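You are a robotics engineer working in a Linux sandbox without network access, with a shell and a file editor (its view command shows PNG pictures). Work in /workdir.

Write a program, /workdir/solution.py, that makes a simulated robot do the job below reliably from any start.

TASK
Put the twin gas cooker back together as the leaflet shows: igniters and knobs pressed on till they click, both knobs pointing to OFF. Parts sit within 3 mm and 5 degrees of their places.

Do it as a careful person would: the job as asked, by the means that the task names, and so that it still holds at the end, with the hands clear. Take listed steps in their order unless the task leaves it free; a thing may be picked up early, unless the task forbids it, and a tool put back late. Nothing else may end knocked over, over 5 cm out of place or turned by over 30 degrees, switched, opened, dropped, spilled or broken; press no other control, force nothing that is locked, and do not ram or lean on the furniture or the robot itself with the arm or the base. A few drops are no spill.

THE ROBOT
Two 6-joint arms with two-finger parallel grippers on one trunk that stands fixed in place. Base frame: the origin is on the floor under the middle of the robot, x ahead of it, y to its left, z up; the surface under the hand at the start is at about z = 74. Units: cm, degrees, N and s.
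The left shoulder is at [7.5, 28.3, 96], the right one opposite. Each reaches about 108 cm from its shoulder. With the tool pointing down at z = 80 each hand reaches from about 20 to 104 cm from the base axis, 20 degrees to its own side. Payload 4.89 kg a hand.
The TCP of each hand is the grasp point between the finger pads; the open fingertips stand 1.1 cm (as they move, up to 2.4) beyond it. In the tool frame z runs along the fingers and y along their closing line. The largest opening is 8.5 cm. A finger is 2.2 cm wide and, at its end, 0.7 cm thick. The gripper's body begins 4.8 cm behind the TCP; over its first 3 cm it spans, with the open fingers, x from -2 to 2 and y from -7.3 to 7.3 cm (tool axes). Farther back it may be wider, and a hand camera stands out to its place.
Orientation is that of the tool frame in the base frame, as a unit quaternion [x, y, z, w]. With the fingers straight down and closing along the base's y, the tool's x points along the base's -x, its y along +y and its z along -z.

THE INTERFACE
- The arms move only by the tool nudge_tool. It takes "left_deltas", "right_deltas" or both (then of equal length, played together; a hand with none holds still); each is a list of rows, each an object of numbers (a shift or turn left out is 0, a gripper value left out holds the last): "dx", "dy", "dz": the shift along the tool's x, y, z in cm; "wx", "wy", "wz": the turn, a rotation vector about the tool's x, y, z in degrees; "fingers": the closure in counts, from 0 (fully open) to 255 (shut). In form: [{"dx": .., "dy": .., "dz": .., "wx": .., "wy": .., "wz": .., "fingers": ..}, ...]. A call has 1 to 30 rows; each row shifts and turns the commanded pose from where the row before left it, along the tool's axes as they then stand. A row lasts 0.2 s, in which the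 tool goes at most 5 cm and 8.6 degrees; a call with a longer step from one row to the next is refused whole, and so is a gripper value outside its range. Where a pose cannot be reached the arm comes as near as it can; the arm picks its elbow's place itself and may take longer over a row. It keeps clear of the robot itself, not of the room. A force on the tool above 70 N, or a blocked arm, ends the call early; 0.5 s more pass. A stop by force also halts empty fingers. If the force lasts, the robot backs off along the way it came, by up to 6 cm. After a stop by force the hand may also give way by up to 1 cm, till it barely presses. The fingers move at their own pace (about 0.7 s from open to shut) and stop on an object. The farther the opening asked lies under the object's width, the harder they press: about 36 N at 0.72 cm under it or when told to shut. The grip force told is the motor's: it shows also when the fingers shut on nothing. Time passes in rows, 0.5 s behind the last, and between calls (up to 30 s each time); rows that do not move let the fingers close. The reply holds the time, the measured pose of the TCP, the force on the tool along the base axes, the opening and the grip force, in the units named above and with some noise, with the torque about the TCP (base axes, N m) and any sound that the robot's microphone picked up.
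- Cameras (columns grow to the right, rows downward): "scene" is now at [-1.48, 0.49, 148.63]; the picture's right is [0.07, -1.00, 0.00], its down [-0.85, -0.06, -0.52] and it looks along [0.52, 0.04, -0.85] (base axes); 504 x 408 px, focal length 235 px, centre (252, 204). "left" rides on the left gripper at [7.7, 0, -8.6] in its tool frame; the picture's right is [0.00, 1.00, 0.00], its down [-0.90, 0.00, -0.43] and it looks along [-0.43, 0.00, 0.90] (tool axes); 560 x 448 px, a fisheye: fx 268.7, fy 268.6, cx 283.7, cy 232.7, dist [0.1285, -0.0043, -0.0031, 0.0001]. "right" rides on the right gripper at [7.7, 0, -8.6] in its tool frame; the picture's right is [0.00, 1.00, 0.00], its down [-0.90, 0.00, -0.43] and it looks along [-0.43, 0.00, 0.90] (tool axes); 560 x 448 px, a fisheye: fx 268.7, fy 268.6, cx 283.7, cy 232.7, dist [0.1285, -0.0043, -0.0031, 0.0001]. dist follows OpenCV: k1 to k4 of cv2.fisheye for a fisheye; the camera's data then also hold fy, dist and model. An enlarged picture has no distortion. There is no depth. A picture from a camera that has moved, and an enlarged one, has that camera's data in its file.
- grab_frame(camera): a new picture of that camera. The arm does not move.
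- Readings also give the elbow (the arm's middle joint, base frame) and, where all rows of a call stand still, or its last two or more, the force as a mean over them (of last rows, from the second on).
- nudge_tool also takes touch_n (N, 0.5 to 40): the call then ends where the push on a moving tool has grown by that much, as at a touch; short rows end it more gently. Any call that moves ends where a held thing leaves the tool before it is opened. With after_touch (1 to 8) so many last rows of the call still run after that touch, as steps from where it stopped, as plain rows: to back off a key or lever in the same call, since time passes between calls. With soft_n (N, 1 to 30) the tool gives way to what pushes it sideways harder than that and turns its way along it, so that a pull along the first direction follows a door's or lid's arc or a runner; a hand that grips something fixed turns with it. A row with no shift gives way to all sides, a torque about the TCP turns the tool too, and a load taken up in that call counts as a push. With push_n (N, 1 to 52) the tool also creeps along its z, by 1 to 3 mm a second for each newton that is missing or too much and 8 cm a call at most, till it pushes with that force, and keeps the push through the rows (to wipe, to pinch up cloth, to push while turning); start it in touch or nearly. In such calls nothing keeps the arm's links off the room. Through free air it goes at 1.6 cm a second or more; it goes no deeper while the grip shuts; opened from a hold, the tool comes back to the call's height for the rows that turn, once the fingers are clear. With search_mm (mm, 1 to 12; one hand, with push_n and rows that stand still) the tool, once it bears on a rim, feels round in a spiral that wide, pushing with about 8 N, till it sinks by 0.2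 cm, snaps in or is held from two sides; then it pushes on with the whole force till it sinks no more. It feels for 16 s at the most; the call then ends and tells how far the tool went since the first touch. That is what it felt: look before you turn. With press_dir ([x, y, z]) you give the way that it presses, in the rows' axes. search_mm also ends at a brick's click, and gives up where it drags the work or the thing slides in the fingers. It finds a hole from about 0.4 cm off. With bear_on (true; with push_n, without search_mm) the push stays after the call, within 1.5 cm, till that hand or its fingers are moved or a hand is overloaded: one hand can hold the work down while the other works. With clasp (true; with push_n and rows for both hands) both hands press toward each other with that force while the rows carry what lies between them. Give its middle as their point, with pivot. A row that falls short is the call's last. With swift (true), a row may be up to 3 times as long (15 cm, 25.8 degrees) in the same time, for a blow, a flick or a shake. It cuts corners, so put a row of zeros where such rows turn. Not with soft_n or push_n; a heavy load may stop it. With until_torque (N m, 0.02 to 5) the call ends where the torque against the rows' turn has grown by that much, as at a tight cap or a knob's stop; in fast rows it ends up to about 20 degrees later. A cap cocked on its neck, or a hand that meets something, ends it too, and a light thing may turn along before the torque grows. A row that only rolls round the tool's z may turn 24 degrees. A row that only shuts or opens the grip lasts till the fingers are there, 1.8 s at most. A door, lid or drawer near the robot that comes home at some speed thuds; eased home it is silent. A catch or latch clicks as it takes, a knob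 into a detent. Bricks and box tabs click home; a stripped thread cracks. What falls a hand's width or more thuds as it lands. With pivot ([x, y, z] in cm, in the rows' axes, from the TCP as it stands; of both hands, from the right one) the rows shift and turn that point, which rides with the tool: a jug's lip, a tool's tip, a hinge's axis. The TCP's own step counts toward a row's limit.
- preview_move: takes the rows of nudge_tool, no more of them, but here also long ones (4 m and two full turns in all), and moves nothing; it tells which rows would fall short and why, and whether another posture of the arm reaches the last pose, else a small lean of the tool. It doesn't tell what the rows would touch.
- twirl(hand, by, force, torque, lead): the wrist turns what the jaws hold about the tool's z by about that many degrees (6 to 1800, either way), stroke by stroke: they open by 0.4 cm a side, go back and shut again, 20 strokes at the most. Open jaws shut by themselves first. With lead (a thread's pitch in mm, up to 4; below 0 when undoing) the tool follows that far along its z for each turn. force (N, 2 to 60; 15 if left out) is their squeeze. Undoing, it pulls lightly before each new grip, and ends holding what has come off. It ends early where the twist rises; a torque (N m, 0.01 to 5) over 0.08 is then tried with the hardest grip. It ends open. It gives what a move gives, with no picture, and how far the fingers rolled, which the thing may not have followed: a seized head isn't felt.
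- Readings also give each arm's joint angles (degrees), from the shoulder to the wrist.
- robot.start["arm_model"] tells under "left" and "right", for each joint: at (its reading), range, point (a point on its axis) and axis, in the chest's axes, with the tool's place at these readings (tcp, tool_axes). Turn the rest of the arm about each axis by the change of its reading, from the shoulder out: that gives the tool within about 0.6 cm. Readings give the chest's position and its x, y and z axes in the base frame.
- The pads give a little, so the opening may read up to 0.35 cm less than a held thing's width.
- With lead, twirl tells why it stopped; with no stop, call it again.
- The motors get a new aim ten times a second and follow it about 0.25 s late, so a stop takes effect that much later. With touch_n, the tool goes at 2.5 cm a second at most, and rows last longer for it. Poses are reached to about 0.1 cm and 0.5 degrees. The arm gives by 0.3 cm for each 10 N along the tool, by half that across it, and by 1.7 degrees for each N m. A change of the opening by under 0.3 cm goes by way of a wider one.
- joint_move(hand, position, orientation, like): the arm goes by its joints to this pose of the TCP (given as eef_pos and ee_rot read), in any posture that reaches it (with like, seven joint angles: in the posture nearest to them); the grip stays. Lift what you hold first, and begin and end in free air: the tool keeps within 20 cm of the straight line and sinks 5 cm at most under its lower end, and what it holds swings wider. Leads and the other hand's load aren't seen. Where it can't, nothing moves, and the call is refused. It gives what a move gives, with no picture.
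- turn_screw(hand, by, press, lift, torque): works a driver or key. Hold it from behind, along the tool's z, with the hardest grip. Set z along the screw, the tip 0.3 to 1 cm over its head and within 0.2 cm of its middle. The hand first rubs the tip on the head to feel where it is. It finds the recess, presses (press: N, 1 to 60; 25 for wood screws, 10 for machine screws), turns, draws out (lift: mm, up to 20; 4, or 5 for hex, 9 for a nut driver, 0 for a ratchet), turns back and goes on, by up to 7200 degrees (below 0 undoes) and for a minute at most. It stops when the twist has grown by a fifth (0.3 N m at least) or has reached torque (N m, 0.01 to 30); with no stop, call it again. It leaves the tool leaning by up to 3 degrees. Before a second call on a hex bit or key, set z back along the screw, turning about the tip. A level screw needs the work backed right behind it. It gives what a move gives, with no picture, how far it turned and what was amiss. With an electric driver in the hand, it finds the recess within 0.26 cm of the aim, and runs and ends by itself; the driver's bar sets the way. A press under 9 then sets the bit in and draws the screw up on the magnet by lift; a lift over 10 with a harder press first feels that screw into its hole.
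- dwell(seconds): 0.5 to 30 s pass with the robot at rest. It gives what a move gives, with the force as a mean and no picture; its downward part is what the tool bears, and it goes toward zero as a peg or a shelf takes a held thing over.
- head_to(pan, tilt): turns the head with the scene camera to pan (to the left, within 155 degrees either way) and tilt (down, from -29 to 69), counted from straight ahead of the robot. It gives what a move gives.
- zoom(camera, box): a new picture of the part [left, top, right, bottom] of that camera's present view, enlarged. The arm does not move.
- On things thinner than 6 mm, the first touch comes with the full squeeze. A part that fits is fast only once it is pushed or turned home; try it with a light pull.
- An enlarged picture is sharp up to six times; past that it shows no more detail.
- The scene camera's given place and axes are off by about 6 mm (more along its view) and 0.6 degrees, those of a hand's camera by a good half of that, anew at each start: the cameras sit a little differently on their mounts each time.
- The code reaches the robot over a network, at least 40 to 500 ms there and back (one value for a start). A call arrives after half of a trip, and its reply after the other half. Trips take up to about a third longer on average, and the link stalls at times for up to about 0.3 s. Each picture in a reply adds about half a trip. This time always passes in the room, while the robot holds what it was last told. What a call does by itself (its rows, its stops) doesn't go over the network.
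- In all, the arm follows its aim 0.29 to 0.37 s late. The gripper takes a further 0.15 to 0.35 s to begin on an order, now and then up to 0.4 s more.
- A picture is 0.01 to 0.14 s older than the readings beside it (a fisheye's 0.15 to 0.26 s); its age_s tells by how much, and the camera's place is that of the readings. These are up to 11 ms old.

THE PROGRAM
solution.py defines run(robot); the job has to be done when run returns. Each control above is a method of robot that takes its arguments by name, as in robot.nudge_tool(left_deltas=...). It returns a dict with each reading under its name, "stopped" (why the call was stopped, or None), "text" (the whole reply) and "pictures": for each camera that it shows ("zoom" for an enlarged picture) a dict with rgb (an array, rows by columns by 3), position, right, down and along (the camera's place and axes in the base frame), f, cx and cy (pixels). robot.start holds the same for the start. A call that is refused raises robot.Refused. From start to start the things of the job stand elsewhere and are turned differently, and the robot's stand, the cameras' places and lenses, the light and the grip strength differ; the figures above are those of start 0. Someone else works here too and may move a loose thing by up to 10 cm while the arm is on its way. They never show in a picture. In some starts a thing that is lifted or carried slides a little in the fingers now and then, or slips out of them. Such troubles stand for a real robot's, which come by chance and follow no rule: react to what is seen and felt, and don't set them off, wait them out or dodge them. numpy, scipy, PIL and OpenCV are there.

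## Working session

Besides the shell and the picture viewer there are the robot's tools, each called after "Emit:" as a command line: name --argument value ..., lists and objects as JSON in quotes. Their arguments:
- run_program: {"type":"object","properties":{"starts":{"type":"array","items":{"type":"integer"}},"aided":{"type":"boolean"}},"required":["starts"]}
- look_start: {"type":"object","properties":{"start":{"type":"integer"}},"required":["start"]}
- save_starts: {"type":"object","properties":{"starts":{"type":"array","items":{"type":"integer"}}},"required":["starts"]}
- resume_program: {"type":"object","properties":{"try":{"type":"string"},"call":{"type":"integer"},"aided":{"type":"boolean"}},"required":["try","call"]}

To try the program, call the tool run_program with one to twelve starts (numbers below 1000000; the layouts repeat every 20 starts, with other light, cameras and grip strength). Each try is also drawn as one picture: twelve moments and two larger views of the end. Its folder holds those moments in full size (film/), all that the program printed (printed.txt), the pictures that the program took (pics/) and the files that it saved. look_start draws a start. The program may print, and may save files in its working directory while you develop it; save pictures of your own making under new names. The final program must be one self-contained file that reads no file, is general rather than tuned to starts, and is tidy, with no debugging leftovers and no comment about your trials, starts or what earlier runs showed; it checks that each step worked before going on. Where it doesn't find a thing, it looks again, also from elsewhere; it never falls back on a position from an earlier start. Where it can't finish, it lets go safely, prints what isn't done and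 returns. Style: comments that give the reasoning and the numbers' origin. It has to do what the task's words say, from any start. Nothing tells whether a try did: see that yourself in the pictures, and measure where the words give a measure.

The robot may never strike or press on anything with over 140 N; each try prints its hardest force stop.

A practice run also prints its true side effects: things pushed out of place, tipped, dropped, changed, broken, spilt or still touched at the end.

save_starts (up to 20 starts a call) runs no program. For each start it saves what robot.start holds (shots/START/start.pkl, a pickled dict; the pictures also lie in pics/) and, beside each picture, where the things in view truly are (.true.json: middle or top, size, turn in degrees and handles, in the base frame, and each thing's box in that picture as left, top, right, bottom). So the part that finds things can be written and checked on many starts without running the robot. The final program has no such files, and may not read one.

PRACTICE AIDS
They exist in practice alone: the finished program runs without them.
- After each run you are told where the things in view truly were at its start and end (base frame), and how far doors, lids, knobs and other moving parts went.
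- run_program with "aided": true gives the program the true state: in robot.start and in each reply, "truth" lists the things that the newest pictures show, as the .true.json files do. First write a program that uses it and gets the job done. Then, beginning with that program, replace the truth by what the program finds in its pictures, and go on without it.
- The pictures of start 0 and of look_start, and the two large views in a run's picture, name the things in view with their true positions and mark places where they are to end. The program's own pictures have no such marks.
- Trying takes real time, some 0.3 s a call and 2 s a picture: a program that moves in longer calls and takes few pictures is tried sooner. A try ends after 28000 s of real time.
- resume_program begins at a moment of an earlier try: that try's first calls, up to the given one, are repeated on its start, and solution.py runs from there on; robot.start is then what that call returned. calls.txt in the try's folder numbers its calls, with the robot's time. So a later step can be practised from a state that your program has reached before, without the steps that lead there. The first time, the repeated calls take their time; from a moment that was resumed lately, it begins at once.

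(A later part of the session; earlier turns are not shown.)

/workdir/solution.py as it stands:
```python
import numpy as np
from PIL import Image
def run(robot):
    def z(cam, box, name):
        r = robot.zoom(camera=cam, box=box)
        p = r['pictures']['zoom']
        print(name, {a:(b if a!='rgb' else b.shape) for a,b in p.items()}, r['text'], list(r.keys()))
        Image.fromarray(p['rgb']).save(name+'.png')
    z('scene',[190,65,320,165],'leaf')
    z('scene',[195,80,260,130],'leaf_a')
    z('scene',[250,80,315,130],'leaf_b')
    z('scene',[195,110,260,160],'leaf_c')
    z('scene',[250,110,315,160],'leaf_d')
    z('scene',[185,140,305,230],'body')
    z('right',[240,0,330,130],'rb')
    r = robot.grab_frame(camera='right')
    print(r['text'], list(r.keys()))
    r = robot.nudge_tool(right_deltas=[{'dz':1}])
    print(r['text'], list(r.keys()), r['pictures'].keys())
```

View /workdir/pics/m1.png

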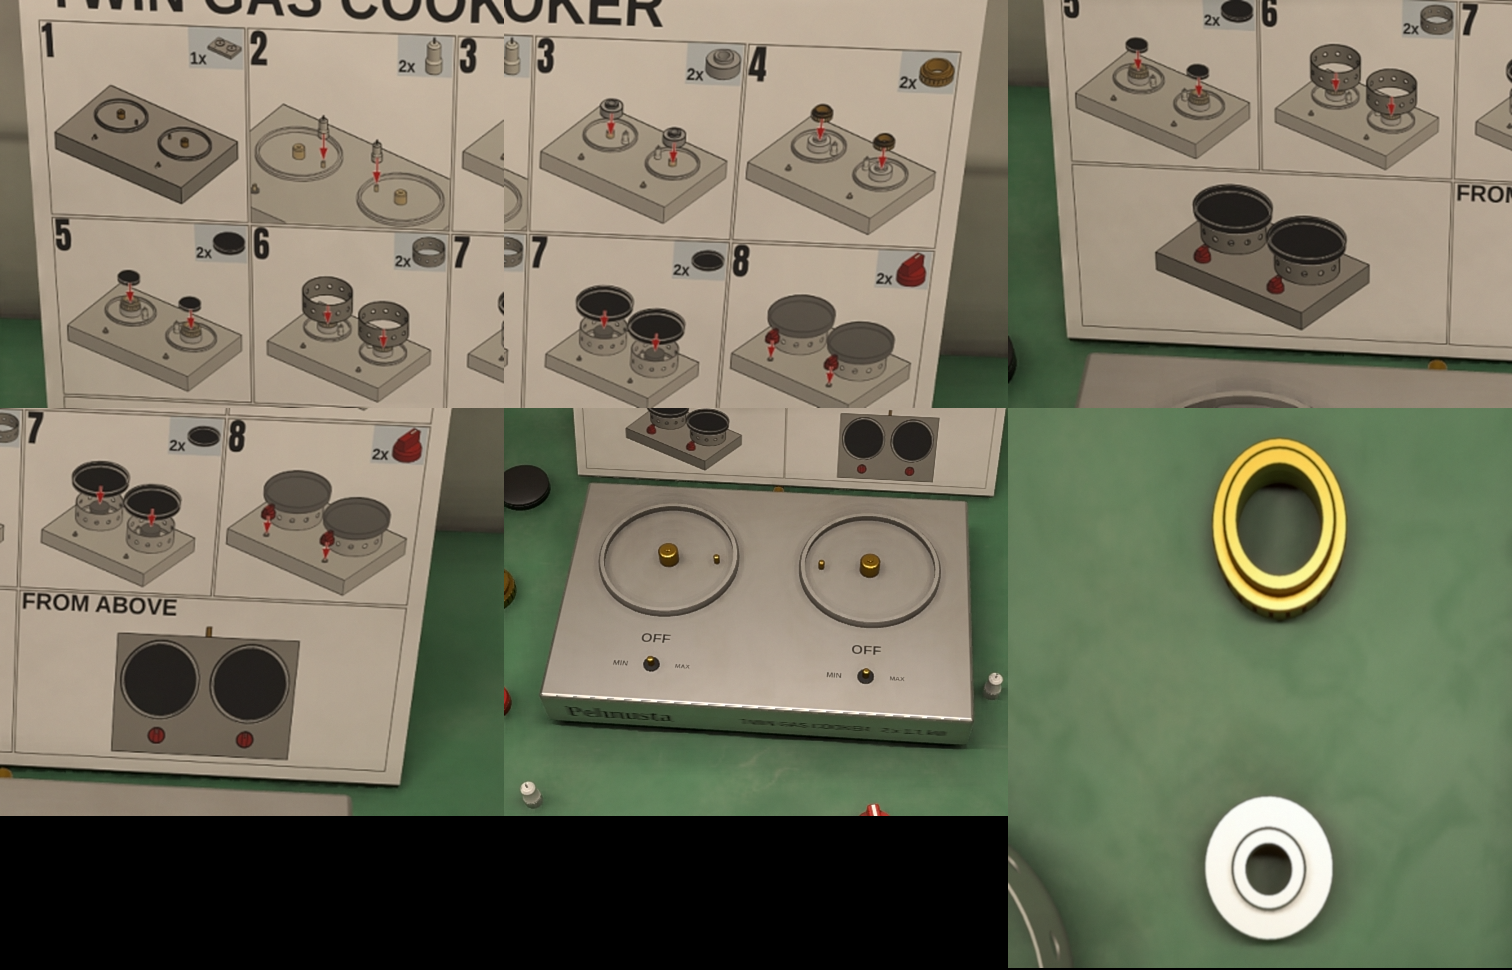

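```bash
cd /workdir; python3 -c "
import pickle, json
from PIL import Image
import numpy as np
W=Image.new('RGB',(504*4,300*5))
for s in range(20):
    d=pickle.load(open(f'shots/{s}/start.pkl','rb'))
    im=Image.fromarray(d['pictures']['scene']['rgb'])
    W.paste(im.crop((0,50,504,350)),((s%4)*504,(s//4)*300))
    T={}
    print(s,d['left_eef_pos'],d['right_eef_pos'],d['head pan, tilt'],d['chest position'],d['pictures']['scene']['f'],d['pictures']['left']['f'], d['left_ee_rot'])
    t=json.load(open(f'shots/{s}/pics/000_scene.true.json'))['things']
    print('   ',len(t),'; '.join('%s %.0f %.0f %s'%(x['name'].split()[-1],x['centre'][0],x['centre'][1], (str(x['foot_top_z'][0])+' '+str(x['yaw'])+str(x['size'])) if x['name'] in('cooker body','leaflet') else '') for x in t))
W.save('pics/all.png')"
```

```text
0 [64.02, 34.78, 103.9] [64.81, -24.39, 106.04] [3.9, 58.5] [-0.01, -0.01, 96.01] 235.0 268.7 [0.0, 1.0, 0.0, 0.0]
    16 body 52 6 74.0 -90.0[36.0, 26.0, 6.4]; base 34 34 ; ring 53 32 ; cap 66 32 ; guard 35 50 ; pan 57 52 ; base 56 -25 ; ring 45 -25 ; cap 32 -19 ; guard 60 -40 ; pan 34 -40 ; igniter 32 24 ; knob 41 29 ; igniter 45 -14 ; knob 31 -4 ; leaflet 78 6 74.0 -90.0[42.0, 19.3, 26.5]
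1 [51.03, 23.24, 105.09] [62.86, -32.55, 106.45] [10.5, 48.8] [0.01, -0.0, 95.99] 241.8 268.7 [0.0, 1.0, 0.0, 0.0]
    16 body 51 11 74.0 -93.0[36.0, 26.0, 6.4]; base 36 37 ; ring 48 38 ; cap 63 39 ; guard 38 56 ; pan 58 53 ; base 64 -18 ; ring 55 -18 ; cap 45 -13 ; guard 66 -31 ; pan 39 -37 ; igniter 38 -19 ; knob 32 -6 ; igniter 31 23 ; knob 33 4 ; leaflet 78 10 74.0 -90.0[42.0, 19.3, 26.5]
2 [60.59, 36.15, 108.39] [53.87, -15.52, 105.0] [8.9, 55.7] [0.01, 0.01, 95.99] 233.5 268.7 [0.0, 1.0, 0.0, 0.0]
    16 body 53 9 74.0 -91.0[36.0, 26.0, 6.4]; base 47 40 ; ring 55 36 ; cap 67 41 ; guard 35 53 ; pan 57 59 ; base 38 -25 ; ring 59 -14 ; cap 33 -9 ; guard 63 -29 ; pan 39 -38 ; igniter 30 32 ; knob 41 33 ; igniter 36 33 ; knob 31 14 ; leaflet 78 10 74.0 -90.0[42.0, 19.3, 26.5]
3 [48.92, 27.38, 107.74] [62.1, -23.99, 106.91] [0.5, 50.8] [0.0, -0.01, 96.01] 203.4 268.7 [0.0, 1.0, 0.0, 0.0]
    16 body 60 8 74.0 -89.0[36.0, 26.0, 6.4]; base 42 18 ; ring 40 29 ; cap 65 33 ; guard 48 43 ; pan 69 49 ; base 40 -4 ; ring 62 -22 ; cap 52 -19 ; guard 78 -38 ; pan 50 -40 ; igniter 50 31 ; knob 42 11 ; igniter 46 32 ; knob 43 -21 ; leaflet 87 4 74.0 -87.0[42.0, 19.3, 26.5]
4 [48.26, 35.41, 105.17] [53.47, -16.85, 102.74] [9.2, 52.2] [0.0, 0.0, 95.99] 214.6 268.7 [0.0, 1.0, 0.0, 0.0]
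    15 body 62 15 74.0 -90.0[36.0, 26.0, 6.4]; base 66 42 ; ring 76 41 ; cap 44 27 ; guard 45 58 ; pan 69 60 ; base 60 -8 ; ring 52 -12 ; cap 43 2 ; guard 75 -21 ; pan 51 -33 ; igniter 51 -20 ; knob 40 20 ; igniter 44 40 ; knob 45 -7 
5 [54.21, 14.3, 110.02] [65.27, -41.57, 110.82] [-4.0, 50.2] [0.01, -0.01, 96.0] 219.6 268.7 [0.0, 1.0, 0.0, 0.0]
    15 body 62 -5 74.0 -90.0[36.0, 26.0, 6.4]; base 43 -5 ; ring 61 18 ; cap 72 23 ; guard 49 35 ; pan 76 35 ; base 42 -30 ; ring 70 -32 ; cap 51 -29 ; guard 83 -48 ; pan 50 -46 ; igniter 54 23 ; knob 43 7 ; igniter 44 11 ; knob 63 -32 
6 [64.17, 14.78, 101.55] [67.85, -33.95, 101.11] [-0.1, 54.6] [-0.0, -0.0, 96.0] 229.9 268.7 [0.0, 1.0, 0.0, 0.0]
    16 body 58 1 74.0 -92.0[36.0, 26.0, 6.4]; base 49 29 ; ring 58 27 ; cap 38 32 ; guard 44 46 ; pan 62 43 ; base 38 -25 ; ring 67 -27 ; cap 49 -24 ; guard 70 -44 ; pan 45 -45 ; igniter 40 4 ; knob 37 -2 ; igniter 41 -16 ; knob 35 -17 ; leaflet 83 0 74.0 -90.0[42.0, 19.3, 26.5]
7 [60.2, 27.6, 110.57] [62.57, -19.73, 108.09] [10.2, 59.2] [0.01, 0.0, 96.01] 234.4 268.7 [0.0, 1.0, 0.0, 0.0]
    16 body 47 10 74.0 -90.0[36.0, 26.0, 6.4]; base 44 33 ; ring 28 34 ; cap 53 34 ; guard 36 51 ; pan 57 52 ; base 56 -14 ; ring 26 -16 ; cap 37 -18 ; guard 58 -30 ; pan 36 -34 ; igniter 45 40 ; knob 30 10 ; igniter 30 20 ; knob 28 -10 ; leaflet 72 13 74.0 -90.0[42.0, 19.3, 26.5]
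8 [58.61, 35.09, 107.12] [61.83, -16.19, 106.62] [12.8, 56.4] [-0.02, -0.01, 95.99] 190.3 268.7 [0.0, 1.0, 0.0, 0.0]
    16 body 52 12 74.0 -87.0[36.0, 26.0, 6.4]; base 28 39 ; ring 37 37 ; cap 51 36 ; guard 37 60 ; pan 58 52 ; base 54 -13 ; ring 62 -17 ; cap 38 -12 ; guard 72 -36 ; pan 42 -34 ; igniter 44 37 ; knob 32 10 ; igniter 45 -12 ; knob 32 28 ; leaflet 77 10 74.0 -89.0[42.0, 19.3, 26.5]
9 [61.13, 34.35, 108.58] [64.91, -30.05, 108.43] [-0.1, 55.2] [0.02, 0.02, 96.0] 209.1 268.7 [-0.001, 1.0, 0.0, 0.0]
    16 body 52 0 74.0 -90.0[36.0, 26.0, 6.4]; base 39 26 ; ring 54 23 ; cap 54 31 ; guard 42 48 ; pan 64 47 ; base 34 -7 ; ring 51 -23 ; cap 37 -29 ; guard 74 -37 ; pan 38 -45 ; igniter 35 4 ; knob 32 16 ; igniter 33 -21 ; knob 30 -29 ; leaflet 78 0 74.0 -89.0[42.0, 19.3, 26.5]
10 [62.38, 22.59, 108.56] [53.6, -28.18, 105.43] [1.3, 53.6] [-0.0, 0.0, 96.02] 192.0 268.7 [0.0, 1.0, 0.0, 0.0]
    16 body 63 -0 74.0 -89.0[36.0, 26.0, 6.4]; base 51 24 ; ring 68 25 ; cap 76 29 ; guard 43 45 ; pan 65 44 ; base 54 -28 ; ring 72 -26 ; cap 44 -14 ; guard 74 -42 ; pan 44 -45 ; igniter 60 -25 ; knob 40 11 ; igniter 46 29 ; knob 43 2 ; leaflet 88 0 74.0 -90.0[42.0, 19.3, 26.5]
11 [60.52, 33.7, 103.35] [53.56, -16.56, 110.88] [1.1, 43.1] [-0.01, 0.0, 96.01] 242.8 268.7 [0.0, 1.0, 0.0, 0.0]
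    16 body 63 7 74.0 -89.0[36.0, 26.0, 6.4]; base 42 10 ; ring 42 17 ; cap 51 31 ; guard 50 45 ; pan 75 49 ; base 66 -24 ; ring 59 -16 ; cap 45 -21 ; guard 82 -28 ; pan 48 -40 ; igniter 46 -6 ; knob 41 30 ; igniter 75 31 ; knob 41 -7 ; leaflet 88 5 74.0 -90.0[42.0, 19.3, 26.5]
12 [61.39, 23.78, 102.26] [59.44, -22.89, 100.92] [5.5, 56.5] [-0.01, -0.01, 96.0] 205.1 268.7 [0.0, 1.0, 0.0, 0.0]
    16 body 53 12 74.0 -93.0[36.0, 26.0, 6.4]; base 45 38 ; ring 32 39 ; cap 57 36 ; guard 41 55 ; pan 65 51 ; base 42 -11 ; ring 62 -15 ; cap 46 -24 ; guard 60 -31 ; pan 41 -39 ; igniter 30 4 ; knob 38 -19 ; igniter 34 -6 ; knob 35 29 ; leaflet 78 10 74.0 -90.0[42.0, 19.3, 26.5]
13 [51.57, 22.0, 110.17] [52.36, -19.93, 109.82] [6.5, 55.9] [-0.0, -0.0, 96.01] 226.5 268.7 [0.0, 1.0, 0.0, 0.0]
    16 body 52 4 74.0 -90.0[36.0, 26.0, 6.4]; base 41 28 ; ring 33 33 ; cap 51 29 ; guard 40 49 ; pan 65 46 ; base 32 -12 ; ring 64 -27 ; cap 42 -21 ; guard 60 -45 ; pan 37 -36 ; igniter 34 20 ; knob 31 9 ; igniter 50 -20 ; knob 29 -2 ; leaflet 78 5 74.0 -90.0[42.0, 19.3, 26.5]
14 [56.81, 23.68, 105.83] [52.63, -19.23, 106.88] [3.2, 67.6] [-0.0, -0.0, 95.99] 213.6 268.7 [0.0, 1.0, 0.0, 0.0]
    16 body 48 5 74.0 -90.0[36.0, 26.0, 6.4]; base 22 9 ; ring 28 28 ; cap 42 31 ; guard 29 48 ; pan 53 47 ; base 55 -26 ; ring 35 -23 ; cap 46 -27 ; guard 55 -44 ; pan 29 -40 ; igniter 26 -0 ; knob 26 20 ; igniter 34 -17 ; knob 30 8 ; leaflet 73 6 74.0 -89.0[42.0, 19.3, 26.5]
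15 [70.46, 38.6, 101.52] [59.97, -25.57, 100.52] [6.7, 55.0] [-0.0, -0.0, 95.99] 247.8 268.7 [0.0, 1.0, 0.0, 0.0]
    16 body 51 5 74.0 -90.0[36.0, 26.0, 6.4]; base 49 29 ; ring 31 13 ; cap 59 30 ; guard 37 48 ; pan 69 47 ; base 50 -21 ; ring 60 -22 ; cap 37 -22 ; guard 68 -40 ; pan 41 -37 ; igniter 30 -13 ; knob 36 31 ; igniter 29 -21 ; knob 31 -1 ; leaflet 78 5 74.0 -90.0[42.0, 19.3, 26.5]
16 [52.6, 19.38, 108.26] [50.9, -23.49, 102.5] [-1.8, 56.5] [-0.01, 0.0, 96.01] 235.2 268.7 [0.0, 1.0, 0.0, 0.0]
    16 body 52 0 74.0 -90.0[36.0, 26.0, 6.4]; base 42 33 ; ring 52 28 ; cap 68 28 ; guard 41 47 ; pan 62 45 ; base 34 -11 ; ring 59 -24 ; cap 35 -25 ; guard 63 -39 ; pan 34 -46 ; igniter 47 -25 ; knob 32 8 ; igniter 34 15 ; knob 34 -1 ; leaflet 77 -1 74.0 -90.0[42.0, 19.3, 26.5]
17 [66.62, 33.71, 104.03] [50.02, -25.33, 110.86] [3.2, 54.3] [0.01, -0.01, 95.99] 212.5 268.7 [0.0, 1.0, 0.0, 0.0]
    16 body 58 5 74.0 -90.0[36.0, 26.0, 6.4]; base 46 37 ; ring 67 28 ; cap 39 22 ; guard 41 49 ; pan 64 45 ; base 61 -21 ; ring 74 -21 ; cap 45 -23 ; guard 61 -36 ; pan 42 -39 ; igniter 38 -10 ; knob 40 15 ; igniter 39 2 ; knob 52 -20 ; leaflet 83 5 74.0 -90.0[42.0, 19.3, 26.5]
18 [57.66, 25.31, 108.27] [64.96, -32.5, 102.64] [3.7, 49.2] [-0.0, -0.01, 96.01] 208.3 268.7 [-0.001, 1.0, 0.0, 0.0]
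    15 body 67 -1 74.0 -87.0[36.0, 26.0, 6.4]; base 57 24 ; ring 78 26 ; cap 69 23 ; guard 56 47 ; pan 81 42 ; base 47 -9 ; ring 73 -27 ; cap 47 -22 ; guard 73 -44 ; pan 51 -40 ; igniter 51 10 ; knob 53 35 ; igniter 49 -2 ; knob 50 26 
19 [68.02, 27.41, 106.75] [65.46, -33.49, 101.17] [0.4, 55.3] [-0.02, 0.03, 96.0] 243.3 268.7 [0.0, 1.0, 0.0, 0.0]
    16 body 58 0 74.0 -90.0[36.0, 26.0, 6.4]; base 38 11 ; ring 45 31 ; cap 62 23 ; guard 45 47 ; pan 67 43 ; base 35 -8 ; ring 64 -30 ; cap 38 -17 ; guard 70 -48 ; pan 39 -42 ; igniter 38 30 ; knob 36 22 ; igniter 42 2 ; knob 50 -24 ; leaflet 82 -4 74.0 -89.0[42.0, 19.3, 26.5]
```

View /workdir/pics/all.png

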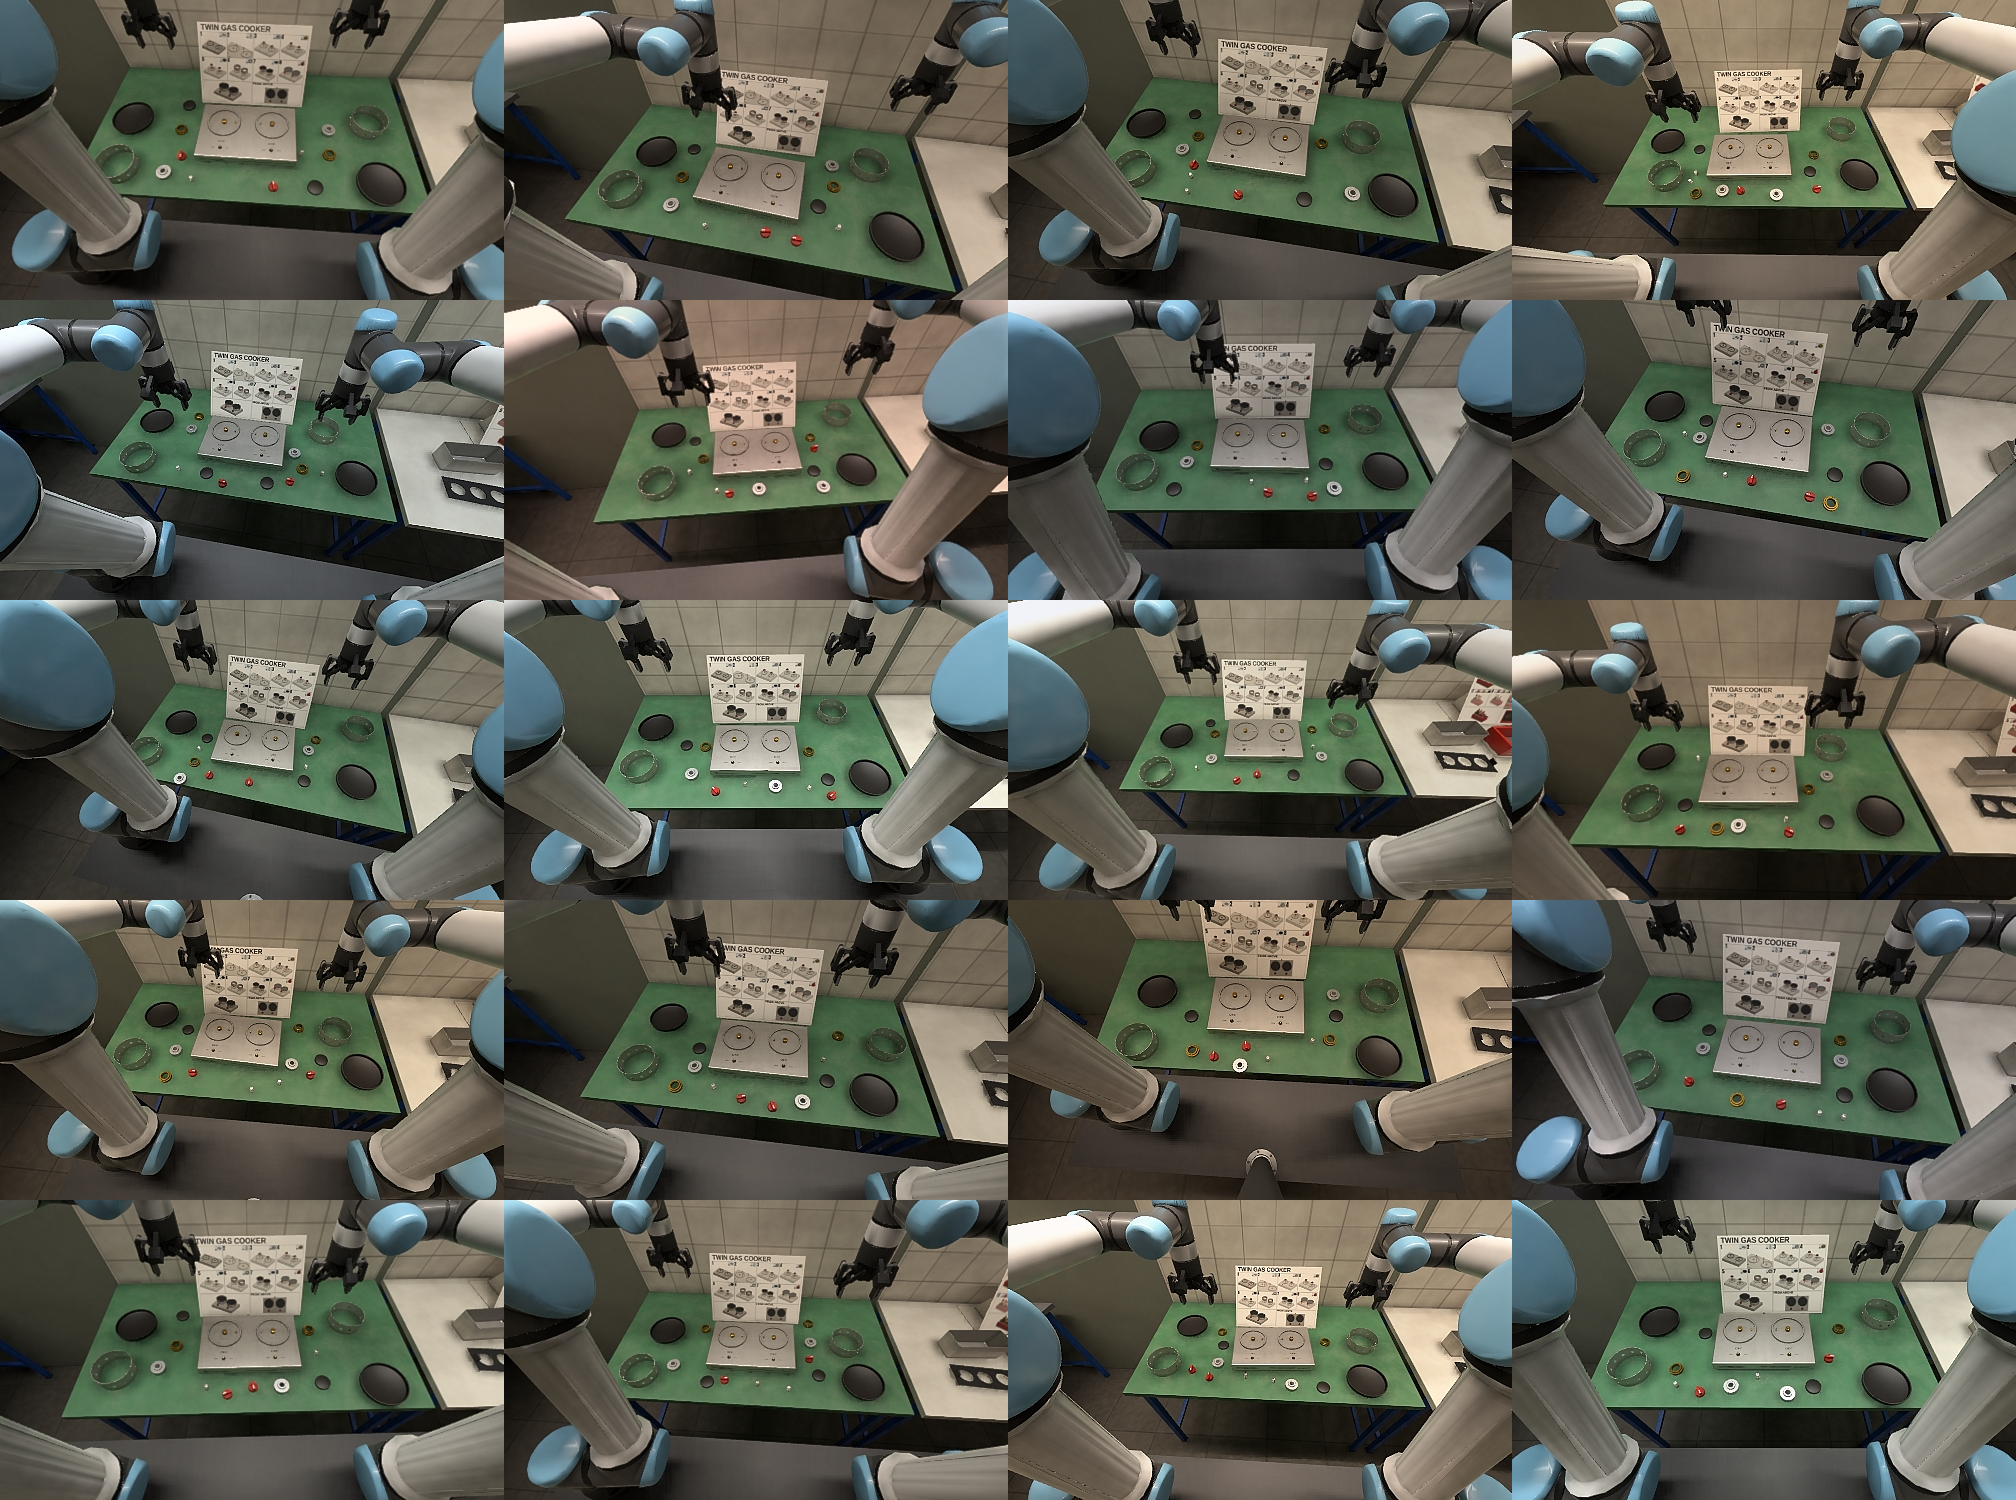

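```bash
mkdir -p /workdir/dev; cd /workdir/dev; cat > lib0.py <<'EOF'
import numpy as np, cv2, json, pickle
from scipy.spatial.transform import Rotation as Rot
from PIL import Image
DOWN = np.array([[-1.,0,0],[0,1,0],[0,0,-1]])
def Rz(a): return Rot.from_euler('z',a,degrees=True).as_matrix()
def Ry(a): return Rot.from_euler('y',a,degrees=True).as_matrix()
def Rx(a): return Rot.from_euler('x',a,degrees=True).as_matrix()
class Dev:
    def __init__(s, robot):
        s.r=robot; s.last=robot.start; s.n=0
    def pose(s,h):
        return np.array(s.last[h+'_eef_pos'],float), Rot.from_quat(s.last[h+'_ee_rot']).as_matrix()
    def nudge(s,h,rows,**k):
        s.last=s.r.nudge_tool(**{h+'_deltas':rows},**k)
        return s.last
    def rep(s,h,tag=''):
        L=s.last
        extra=[l for l in L['text'].split('\n') if not l.startswith(('left','right','chest','head','time_s'))]
        print(tag,h,'t',L['time_s'],L[h+'_eef_pos'],L[h+'_ee_rot'],'F',L[h+'_contact_force'],'T',L[h+'_torque'],'w',L[h+'_width'],L[h+'_gripper_force'],'stop',L['stopped'],extra)
    def rows(s,p0,R0,p,R,step=4.0,rstep=8.0,fingers=None):
        rv=Rot.from_matrix(R0.T@R).as_rotvec(degrees=True)
        n=int(max(1,np.ceil(np.linalg.norm(p-p0)/step),np.ceil(np.linalg.norm(rv)/rstep)))
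        out=[];Rc=R0
        for i in range(n):
            d=Rc.T@(p-p0)/n
            w=rv/n
            row=dict(dx=d[0],dy=d[1],dz=d[2],wx=w[0],wy=w[1],wz=w[2])
            if fingers is not None: row['fingers']=fingers
            out.append({k:float(v) for k,v in row.items()})
            Rc=Rc@Rot.from_rotvec(w,degrees=True).as_matrix()
        return out
    def go(s,h,p,R=None,step=4.0,fingers=None,**k):
        p0,R0=s.pose(h)
        if R is None: R=R0
        rows=s.rows(p0,R0,np.array(p,float),R,step,fingers=fingers)
        for i in range(0,len(rows),30):
            s.nudge(h,rows[i:i+30],**k)
            if s.last['stopped']: break
        return s.last
    def grip(s,h,c):
        return s.nudge(h,[{'fingers':c}])
    def save(s,name,p,extra=None):
        Image.fromarray(p['rgb']).save(name+'.png')
        d={k:(np.asarray(v).tolist() if k!='model' else v) for k,v in p.items() if k!='rgb'}
        for h in ('left','right'):
            d[h+'_pos']=s.last[h+'_eef_pos']; d[h+'_rot']=s.last[h+'_ee_rot']
        if extra: d['truth']=extra
        json.dump(d,open(name+'.json','w'))
    def pic(s,h,name):
        r=s.r.grab_frame(camera=h); p=r['pictures'][h]; s.save(name,p,r.get('truth')); return p
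    def zoom(s,h,box,name):
        r=s.r.zoom(camera=h,box=[int(b) for b in box]); p=r['pictures']['zoom']; s.save(name,p,r.get('truth')); return p
    def aim(s,h,target,dist,R):
        # put the camera's axis on the target
        al=R@np.array([-0.431,0,0.9024]); cam=np.array(target)-al*dist
        return s.go(h,cam-R@np.array([7.7,0,-8.6]),R)
EOF
cat > e1.py <<'EOF'
def run(robot):
    D=Dev(robot)
    T=robot.start['truth']
    print(json.dumps(T)[:600])
    things=T if isinstance(T,list) else T['things']
    R=DOWN
    def look(h,target,name,dist=20,R=DOWN,half=50):
        D.aim(h,target,dist,R); D.rep(h,name)
        robot.dwell(seconds=0.5)
        D.pic(h,name+'_f'); D.zoom(h,[284-half,233-half,284+half,233+half],name+'_z')
    D.go('left',[45,45,104],DOWN)
    D.go('right',[50,-25,100],DOWN)
    look('right',[56.2,-25.1,75.2],'base')
    look('right',[45.3,-24.6,75],'ring')
    look('right',[32.1,-18.7,75],'cap')
    look('right',[31.3,-4.4,75.5],'knob',half=40)
    D.go('right',[40,-15,92],DOWN)
    look('right',[45.3,-14.4,75.5],'ign',dist=24,half=40)
    D.go('right',[45,-35,92],DOWN)
    look('right',[60.1,-40.3,77],'guard',dist=24,half=100)
    look('right',[34.5,-40.4,75],'pan',dist=24,half=110)
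    D.go('right',[45,-20,95],DOWN)
    look('right',[55,-3,79],'jet',dist=22,half=100)
    look('right',[55,1,79],'pin',dist=20,half=40)
    look('right',[43,-3,79],'spindle',dist=20,half=40)
    D.go('right',[45,-30,100],DOWN)
    R=Ry(-35)@DOWN
    look('right',[56.2,-25.1,75.2],'base2',R=R,dist=22,half=45)
    look('right',[45.3,-24.6,75],'ring2',R=R,dist=25,half=45)
    D.go('right',[45,-30,100],DOWN)
EOF
cat lib0.py e1.py > ../solution.py
```

```text
(no output)
```

Emit:
run_program --starts '[0]' --aided true

```text
start 0: the program ran to its end; ended at 53 s after 55 calls; force stops 0; side effects: none; picture: runs/005_start0/film.png
truly, at the start (base frame, cm): cooker body middle [52.4, 5.9, 77.2], turned -90.0 degrees; burner base middle [34.0, 34.0, 75.2], turned 103.0 degrees; flame ring middle [53.2, 32.3, 74.8], turned 103.0 degrees; burner cap middle [66.2, 31.9, 74.6], turned -9.0 degrees; wind guard middle [35.4, 50.5, 76.6], turned -36.0 degrees; crepe pan middle [57.0, 52.4, 75.2], turned 66.0 degrees; burner base middle [56.2, -25.1, 75.2], turned 50.0 degrees; flame ring middle [45.3, -24.6, 74.8], turned -98.0 degrees; burner cap middle [32.1, -18.7, 74.6], turned 158.0 degrees; wind guard middle [60.1, -40.3, 76.6], turned 100.0 degrees; crepe pan middle [34.5, -40.4, 75.2], turned 26.0 degrees; spark igniter middle [32.2, 23.8, 75.5], turned 89.0 degrees; gas knob middle [41.1, 29.4, 75.3], turned 97.0 degrees; spark igniter middle [45.3, -14.4, 75.5], turned -93.0 degrees; gas knob middle [31.3, -4.4, 75.3], turned -77.0 degrees; leaflet middle [77.8, 5.6, 87.3], turned -90.0 degrees
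truly, at the end (base frame, cm): cooker body middle [52.4, 5.9, 77.2], turned -90.0 degrees; burner base middle [34.0, 34.0, 75.2], turned 103.0 degrees; flame ring middle [53.2, 32.3, 74.8], turned 103.0 degrees; burner cap middle [66.2, 31.9, 74.6], turned -9.0 degrees; wind guard middle [35.4, 50.5, 76.6], turned -36.0 degrees; crepe pan middle [57.0, 52.4, 75.2], turned 66.0 degrees; burner base middle [56.2, -25.1, 75.2], turned 50.0 degrees; flame ring middle [45.3, -24.6, 74.8], turned -98.0 degrees; burner cap middle [32.1, -18.7, 74.6], turned 158.0 degrees; wind guard middle [60.1, -40.3, 76.6], turned 100.0 degrees; crepe pan middle [34.5, -40.4, 75.2], turned 26.0 degrees; spark igniter middle [32.2, 23.8, 75.5], turned 89.0 degrees; gas knob middle [41.1, 29.4, 75.3], turned 97.0 degrees; spark igniter middle [45.3, -14.4, 75.5], turned -93.0 degrees; gas knob middle [31.3, -4.4, 75.3], turned -77.0 degrees
[{"name": "cooker body", "centre": [52.4, 5.9, 77.2], "size": [36.0, 26.0, 6.4], "yaw": -90.0, "tilt": 0, "foot_top_z": [74.0, 80.4]}, {"name": "burner base", "centre": [34.0, 34.0, 75.2], "size": [5.2, 4.9, 2.4], "yaw": 103.0, "tilt": 0, "foot_top_z": [74.0, 76.4]}, {"name": "flame ring", "centre": [53.2, 32.3, 74.8], "size": [4.8, 4.8, 1.7], "yaw": 103.0, "tilt": 0, "foot_top_z": [74.0, 75.7]}, {"name": "burner cap", "centre": [66.2, 31.9, 74.6], "size": [5.4, 5.4, 1.2], "yaw": -9.0, "tilt": 0, "foot_top_z": [74.0, 75.1]}, {"name": "wind guard", "centre": [35.4, 50.5, 76.6], "size": [13.6, 1
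base right t 6.0 [55.21, -25.1, 84.57] [0.0, 1.0, 0.0, -0.001] F [-0.9, -0.1, 0.7] T [-0.01, -0.03, 0.03] w 8.51 0.0 stop None []
ring right t 9.1 [44.38, -24.56, 84.52] [0.0, 1.0, 0.0, 0.002] F [0.8, -0.1, -0.3] T [0.02, -0.03, 0.0] w 8.51 0.0 stop None []
cap right t 12.2 [31.23, -18.75, 84.5] [0.0, 1.0, -0.001, 0.002] F [-0.4, 0.2, 0.3] T [-0.02, -0.02, 0.03] w 8.51 0.1 stop None []
knob right t 15.5 [30.43, -4.24, 84.88] [0.0, 1.0, -0.001, -0.004] F [0.3, 0.0, -0.6] T [-0.03, -0.01, -0.02] w 8.51 0.1 stop None []
ign right t 19.9 [42.63, -14.52, 88.48] [0.0, 1.0, 0.001, -0.001] F [-0.2, 0.0, 0.0] T [0.04, 0.01, -0.01] w 8.51 0.0 stop None []
guard right t 25.0 [57.6, -40.34, 90.1] [-0.001, 1.0, -0.004, -0.003] F [-0.4, 0.1, 0.7] T [-0.03, -0.03, 0.04] w 8.51 0.1 stop None []
pan right t 28.7 [31.78, -40.22, 87.75] [0.003, 1.0, -0.001, 0.005] F [1.0, -1.0, -0.3] T [-0.01, -0.04, -0.01] w 8.51 0.1 stop None []
jet right t 34.2 [53.26, -2.99, 90.27] [-0.001, 1.0, 0.0, -0.002] F [0.6, 0.0, 0.4] T [0.02, -0.02, 0.0] w 8.51 0.1 stop None []
pin right t 36.9 [54.21, 0.94, 88.39] [0.0, 1.0, 0.001, 0.002] F [-0.2, 0.3, 0.4] T [0.05, -0.01, 0.02] w 8.51 0.0 stop None []
spindle right t 40.1 [42.04, -2.98, 88.41] [0.0, 1.0, 0.002, 0.004] F [0.1, 0.1, -0.4] T [0.0, 0.0, -0.01] w 8.51 0.1 stop None []
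base2 right t 45.9 [48.4, -25.06, 83.36] [0.003, 0.953, -0.001, 0.301] F [1.1, -0.5, 0.3] T [-0.02, 0.03, 0.03] w 8.51 0.2 stop None []
ring2 right t 48.8 [40.39, -24.79, 84.32] [0.002, 0.953, 0.0, 0.302] F [-0.3, -0.2, 0.3] T [0.0, 0.02, -0.04] w 8.51 0.2 stop None []
```

```bash
cd /workdir; cat > dev/mont.py <<'EOF'
import sys
from PIL import Image, ImageDraw
out=sys.argv[1]; cols=int(sys.argv[2]); size=int(sys.argv[3]); fs=sys.argv[4:]
rows=(len(fs)+cols-1)//cols
ims=[Image.open(f).convert('RGB') for f in fs]
hs=max(int(size*im.height/im.width) for im in ims)
W=Image.new('RGB',(cols*size,rows*hs))
for i,(f,im) in enumerate(zip(fs,ims)):
    im=im.resize((size,int(size*im.height/im.width)),Image.LANCZOS)
    ImageDraw.Draw(im).text((3,3),f.split('/')[-1][:-4],fill=(255,255,0))
    W.paste(im,((i%cols)*size,(i//cols)*hs))
W.save(out)
EOF
cd runs/005_start0; python3 ../../dev/mont.py ../../pics/m1.png 4 450 base_z.png ring_z.png cap_z.png knob_z.png ign_z.png guard_z.png pan_z.png jet_z.png pin_z.png spindle_z.png base2_z.png ring2_z.png
```

```text
(no output)
```

View /workdir/pics/m1.png

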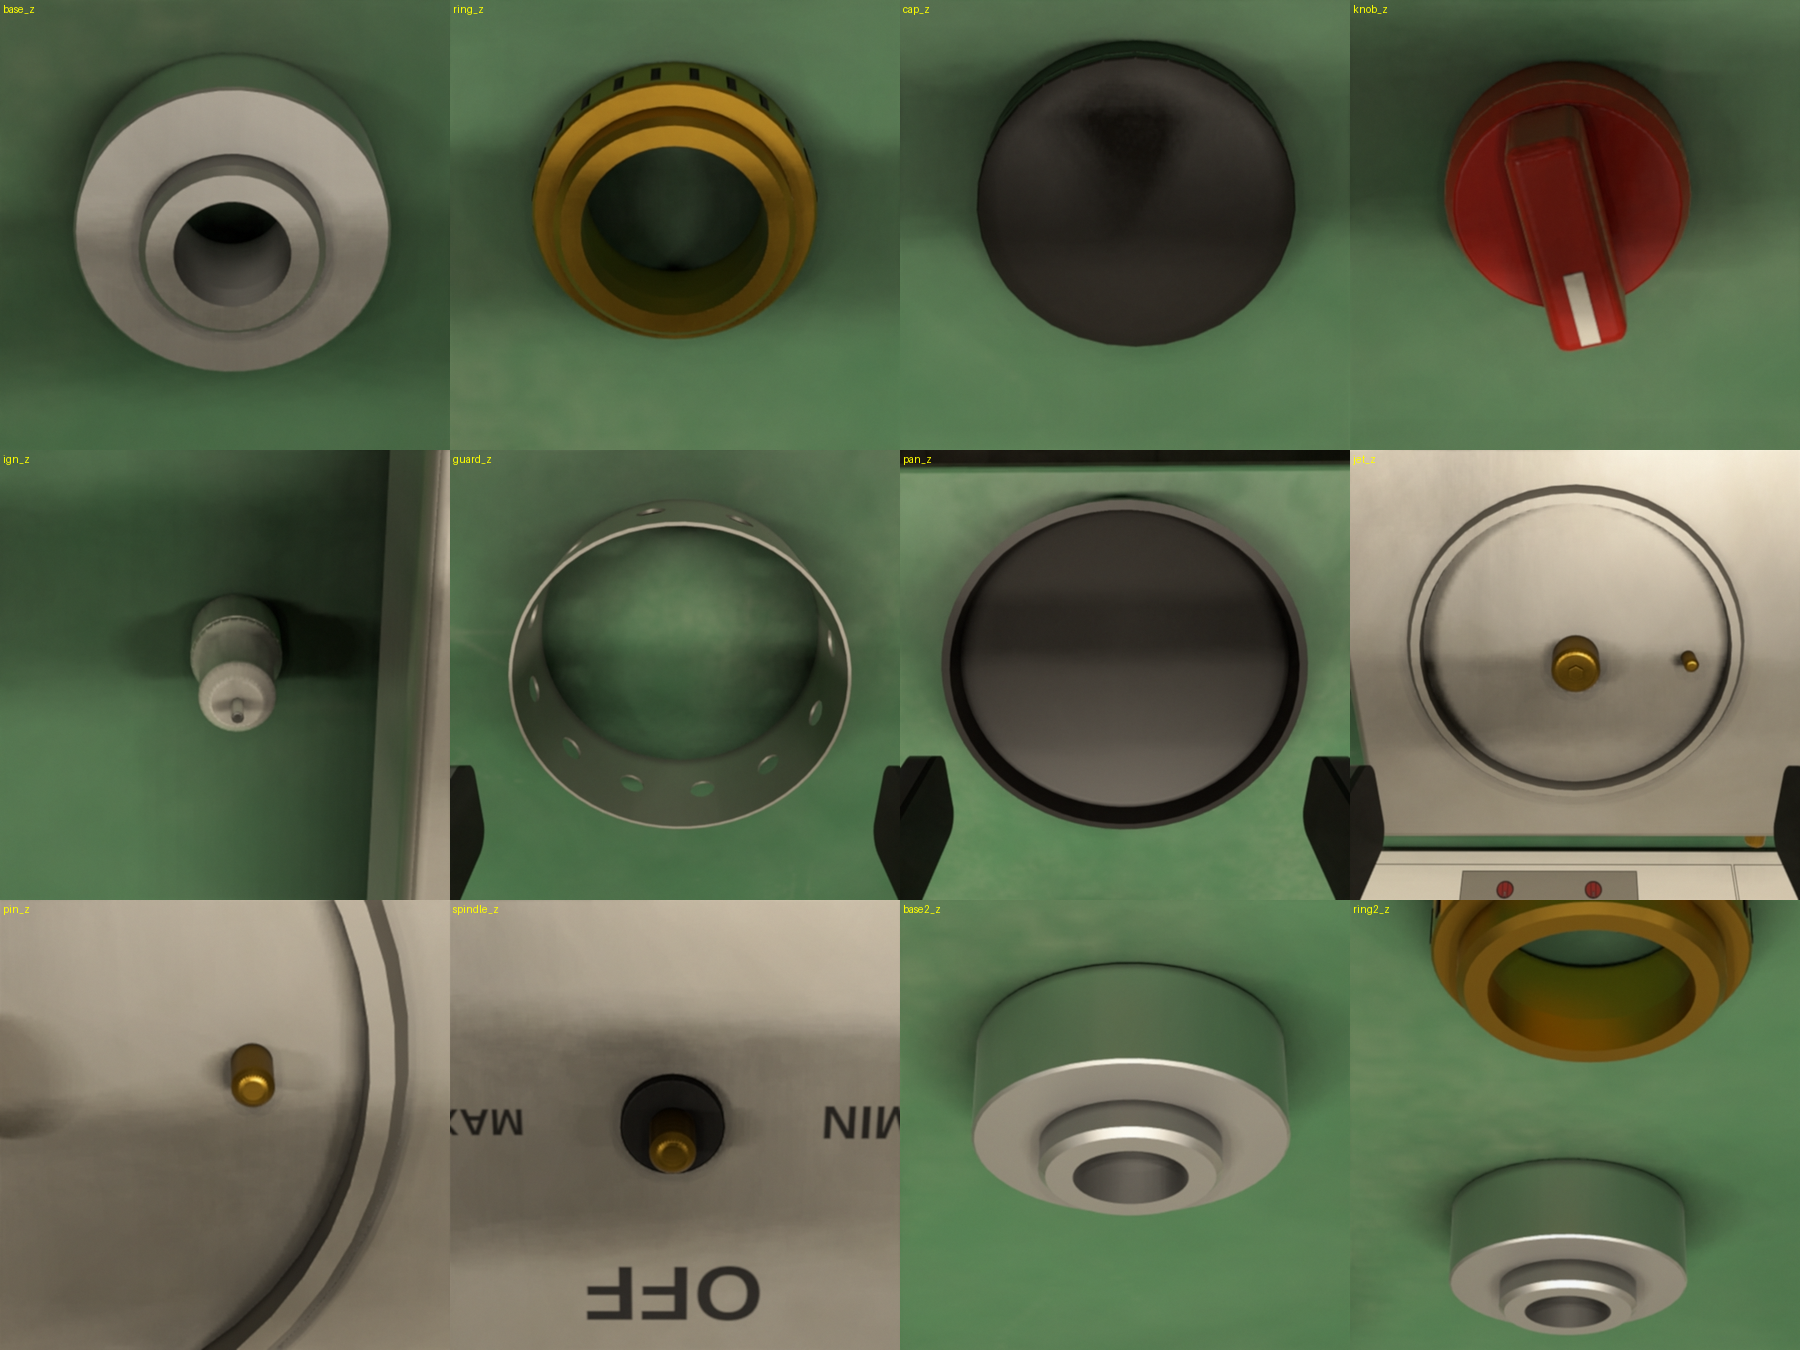

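```bash
cd /workdir/dev; cat > e2.py <<'EOF'
import time
def run(robot):
    D=Dev(robot); h='right'
    def dw(t=0.5):
        D.last=robot.dwell(seconds=t)
    D.go('left',[45,50,104],DOWN)
    t0=time.time()
    D.go(h,[45,-25,95],DOWN); D.rep(h,'go'); dw(); D.rep(h,'dw'); dw(); D.rep(h,'dw')
    D.nudge(h,[{'dx':0}]); D.rep(h,'zero')
    D.nudge(h,[{'dx':0.05}]); D.rep(h,'x.05'); dw(); D.rep(h,'dw')
    D.nudge(h,[{'dy':0.05}]); D.rep(h,'y.05')
    D.nudge(h,[{'dy':0.05}]); D.rep(h,'y.05')
    D.nudge(h,[{'dy':-0.05}]); D.rep(h,'y-.05')
    D.nudge(h,[{'dy':-0.05}]); D.rep(h,'y-.05')
    D.nudge(h,[{'dx':4}]*3); D.rep(h,'x12'); dw(); D.rep(h,'dw')
    D.nudge(h,[{'dx':-4}]*3); D.rep(h,'x-12'); dw(); D.rep(h,'dw')
    D.nudge(h,[{'dy':4}]*3); D.rep(h,'y12')
    D.nudge(h,[{'dy':-4}]*3); D.rep(h,'y-12'); dw(); D.rep(h,'dw')
    D.nudge(h,[{'dz':4}]*3); D.rep(h,'z12'); dw(); D.rep(h,'dw')
    D.nudge(h,[{'dz':-4}]*3); D.rep(h,'z-12'); dw(); D.rep(h,'dw')
    for i in range(4):
        D.go(h,[45,-25,95],DOWN); D.rep(h,'fix')
    for c in (0,40,80,120,160,200,230,255,0):
        D.grip(h,c); D.rep(h,'grip%d'%c)
    D.go(h,[45,-32,80],DOWN)
    D.go(h,[48,-32,80],Rz(90)@DOWN)
    D.go(h,[38,-27,80],DOWN,fingers=255); D.grip(h,255)
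    for c in (255,160,90,0):
        D.grip(h,c)
        D.go(h,[38.5,-26,77.5],DOWN)
        D.nudge(h,[{'dz':0.2}]*20,touch_n=4); D.rep(h,'touch%d'%c); dw(); D.rep(h,'dw')
        D.go(h,[38.5,-26,78.5],DOWN)
    D.go(h,[45,-20,97],DOWN)
    print(time.time()-t0)
    k=0
    for yaw,tx,ty,d,tgt in [(0,0,0,26,(50,2,79)),(0,0,0,20,(48,-2,79)),(60,0,0,26,(49,2,79)),(-60,0,0,26,(49,2,79)),(-120,0,0,26,(48,2,79)),(0,20,0,26,(49,2,79)),(0,-20,0,26,(49,2,79)),(0,0,25,26,(49,2,79)),(0,0,-15,26,(49,2,79)),(90,0,15,30,(49,5,79)),(0,0,20,36,(50,6,79))]:
        R=Rz(yaw)@Rx(tx)@Ry(ty)@DOWN
        D.aim(h,tgt,d,R); dw(); D.rep(h,'view%d'%k)
        D.pic(h,'v%d_f'%k); D.zoom(h,[284-140,233-140,284+140,233+140],'v%d_z'%k); k+=1
    print(time.time()-t0)
    D.go(h,[45,-30,100],DOWN)
    R=Ry(-35)@DOWN
    D.aim(h,[45.3,-24.6,75],25,R); print(D.last['text'])
EOF
cat lib0.py e2.py > ../solution.py
```

```text
(no output)
```

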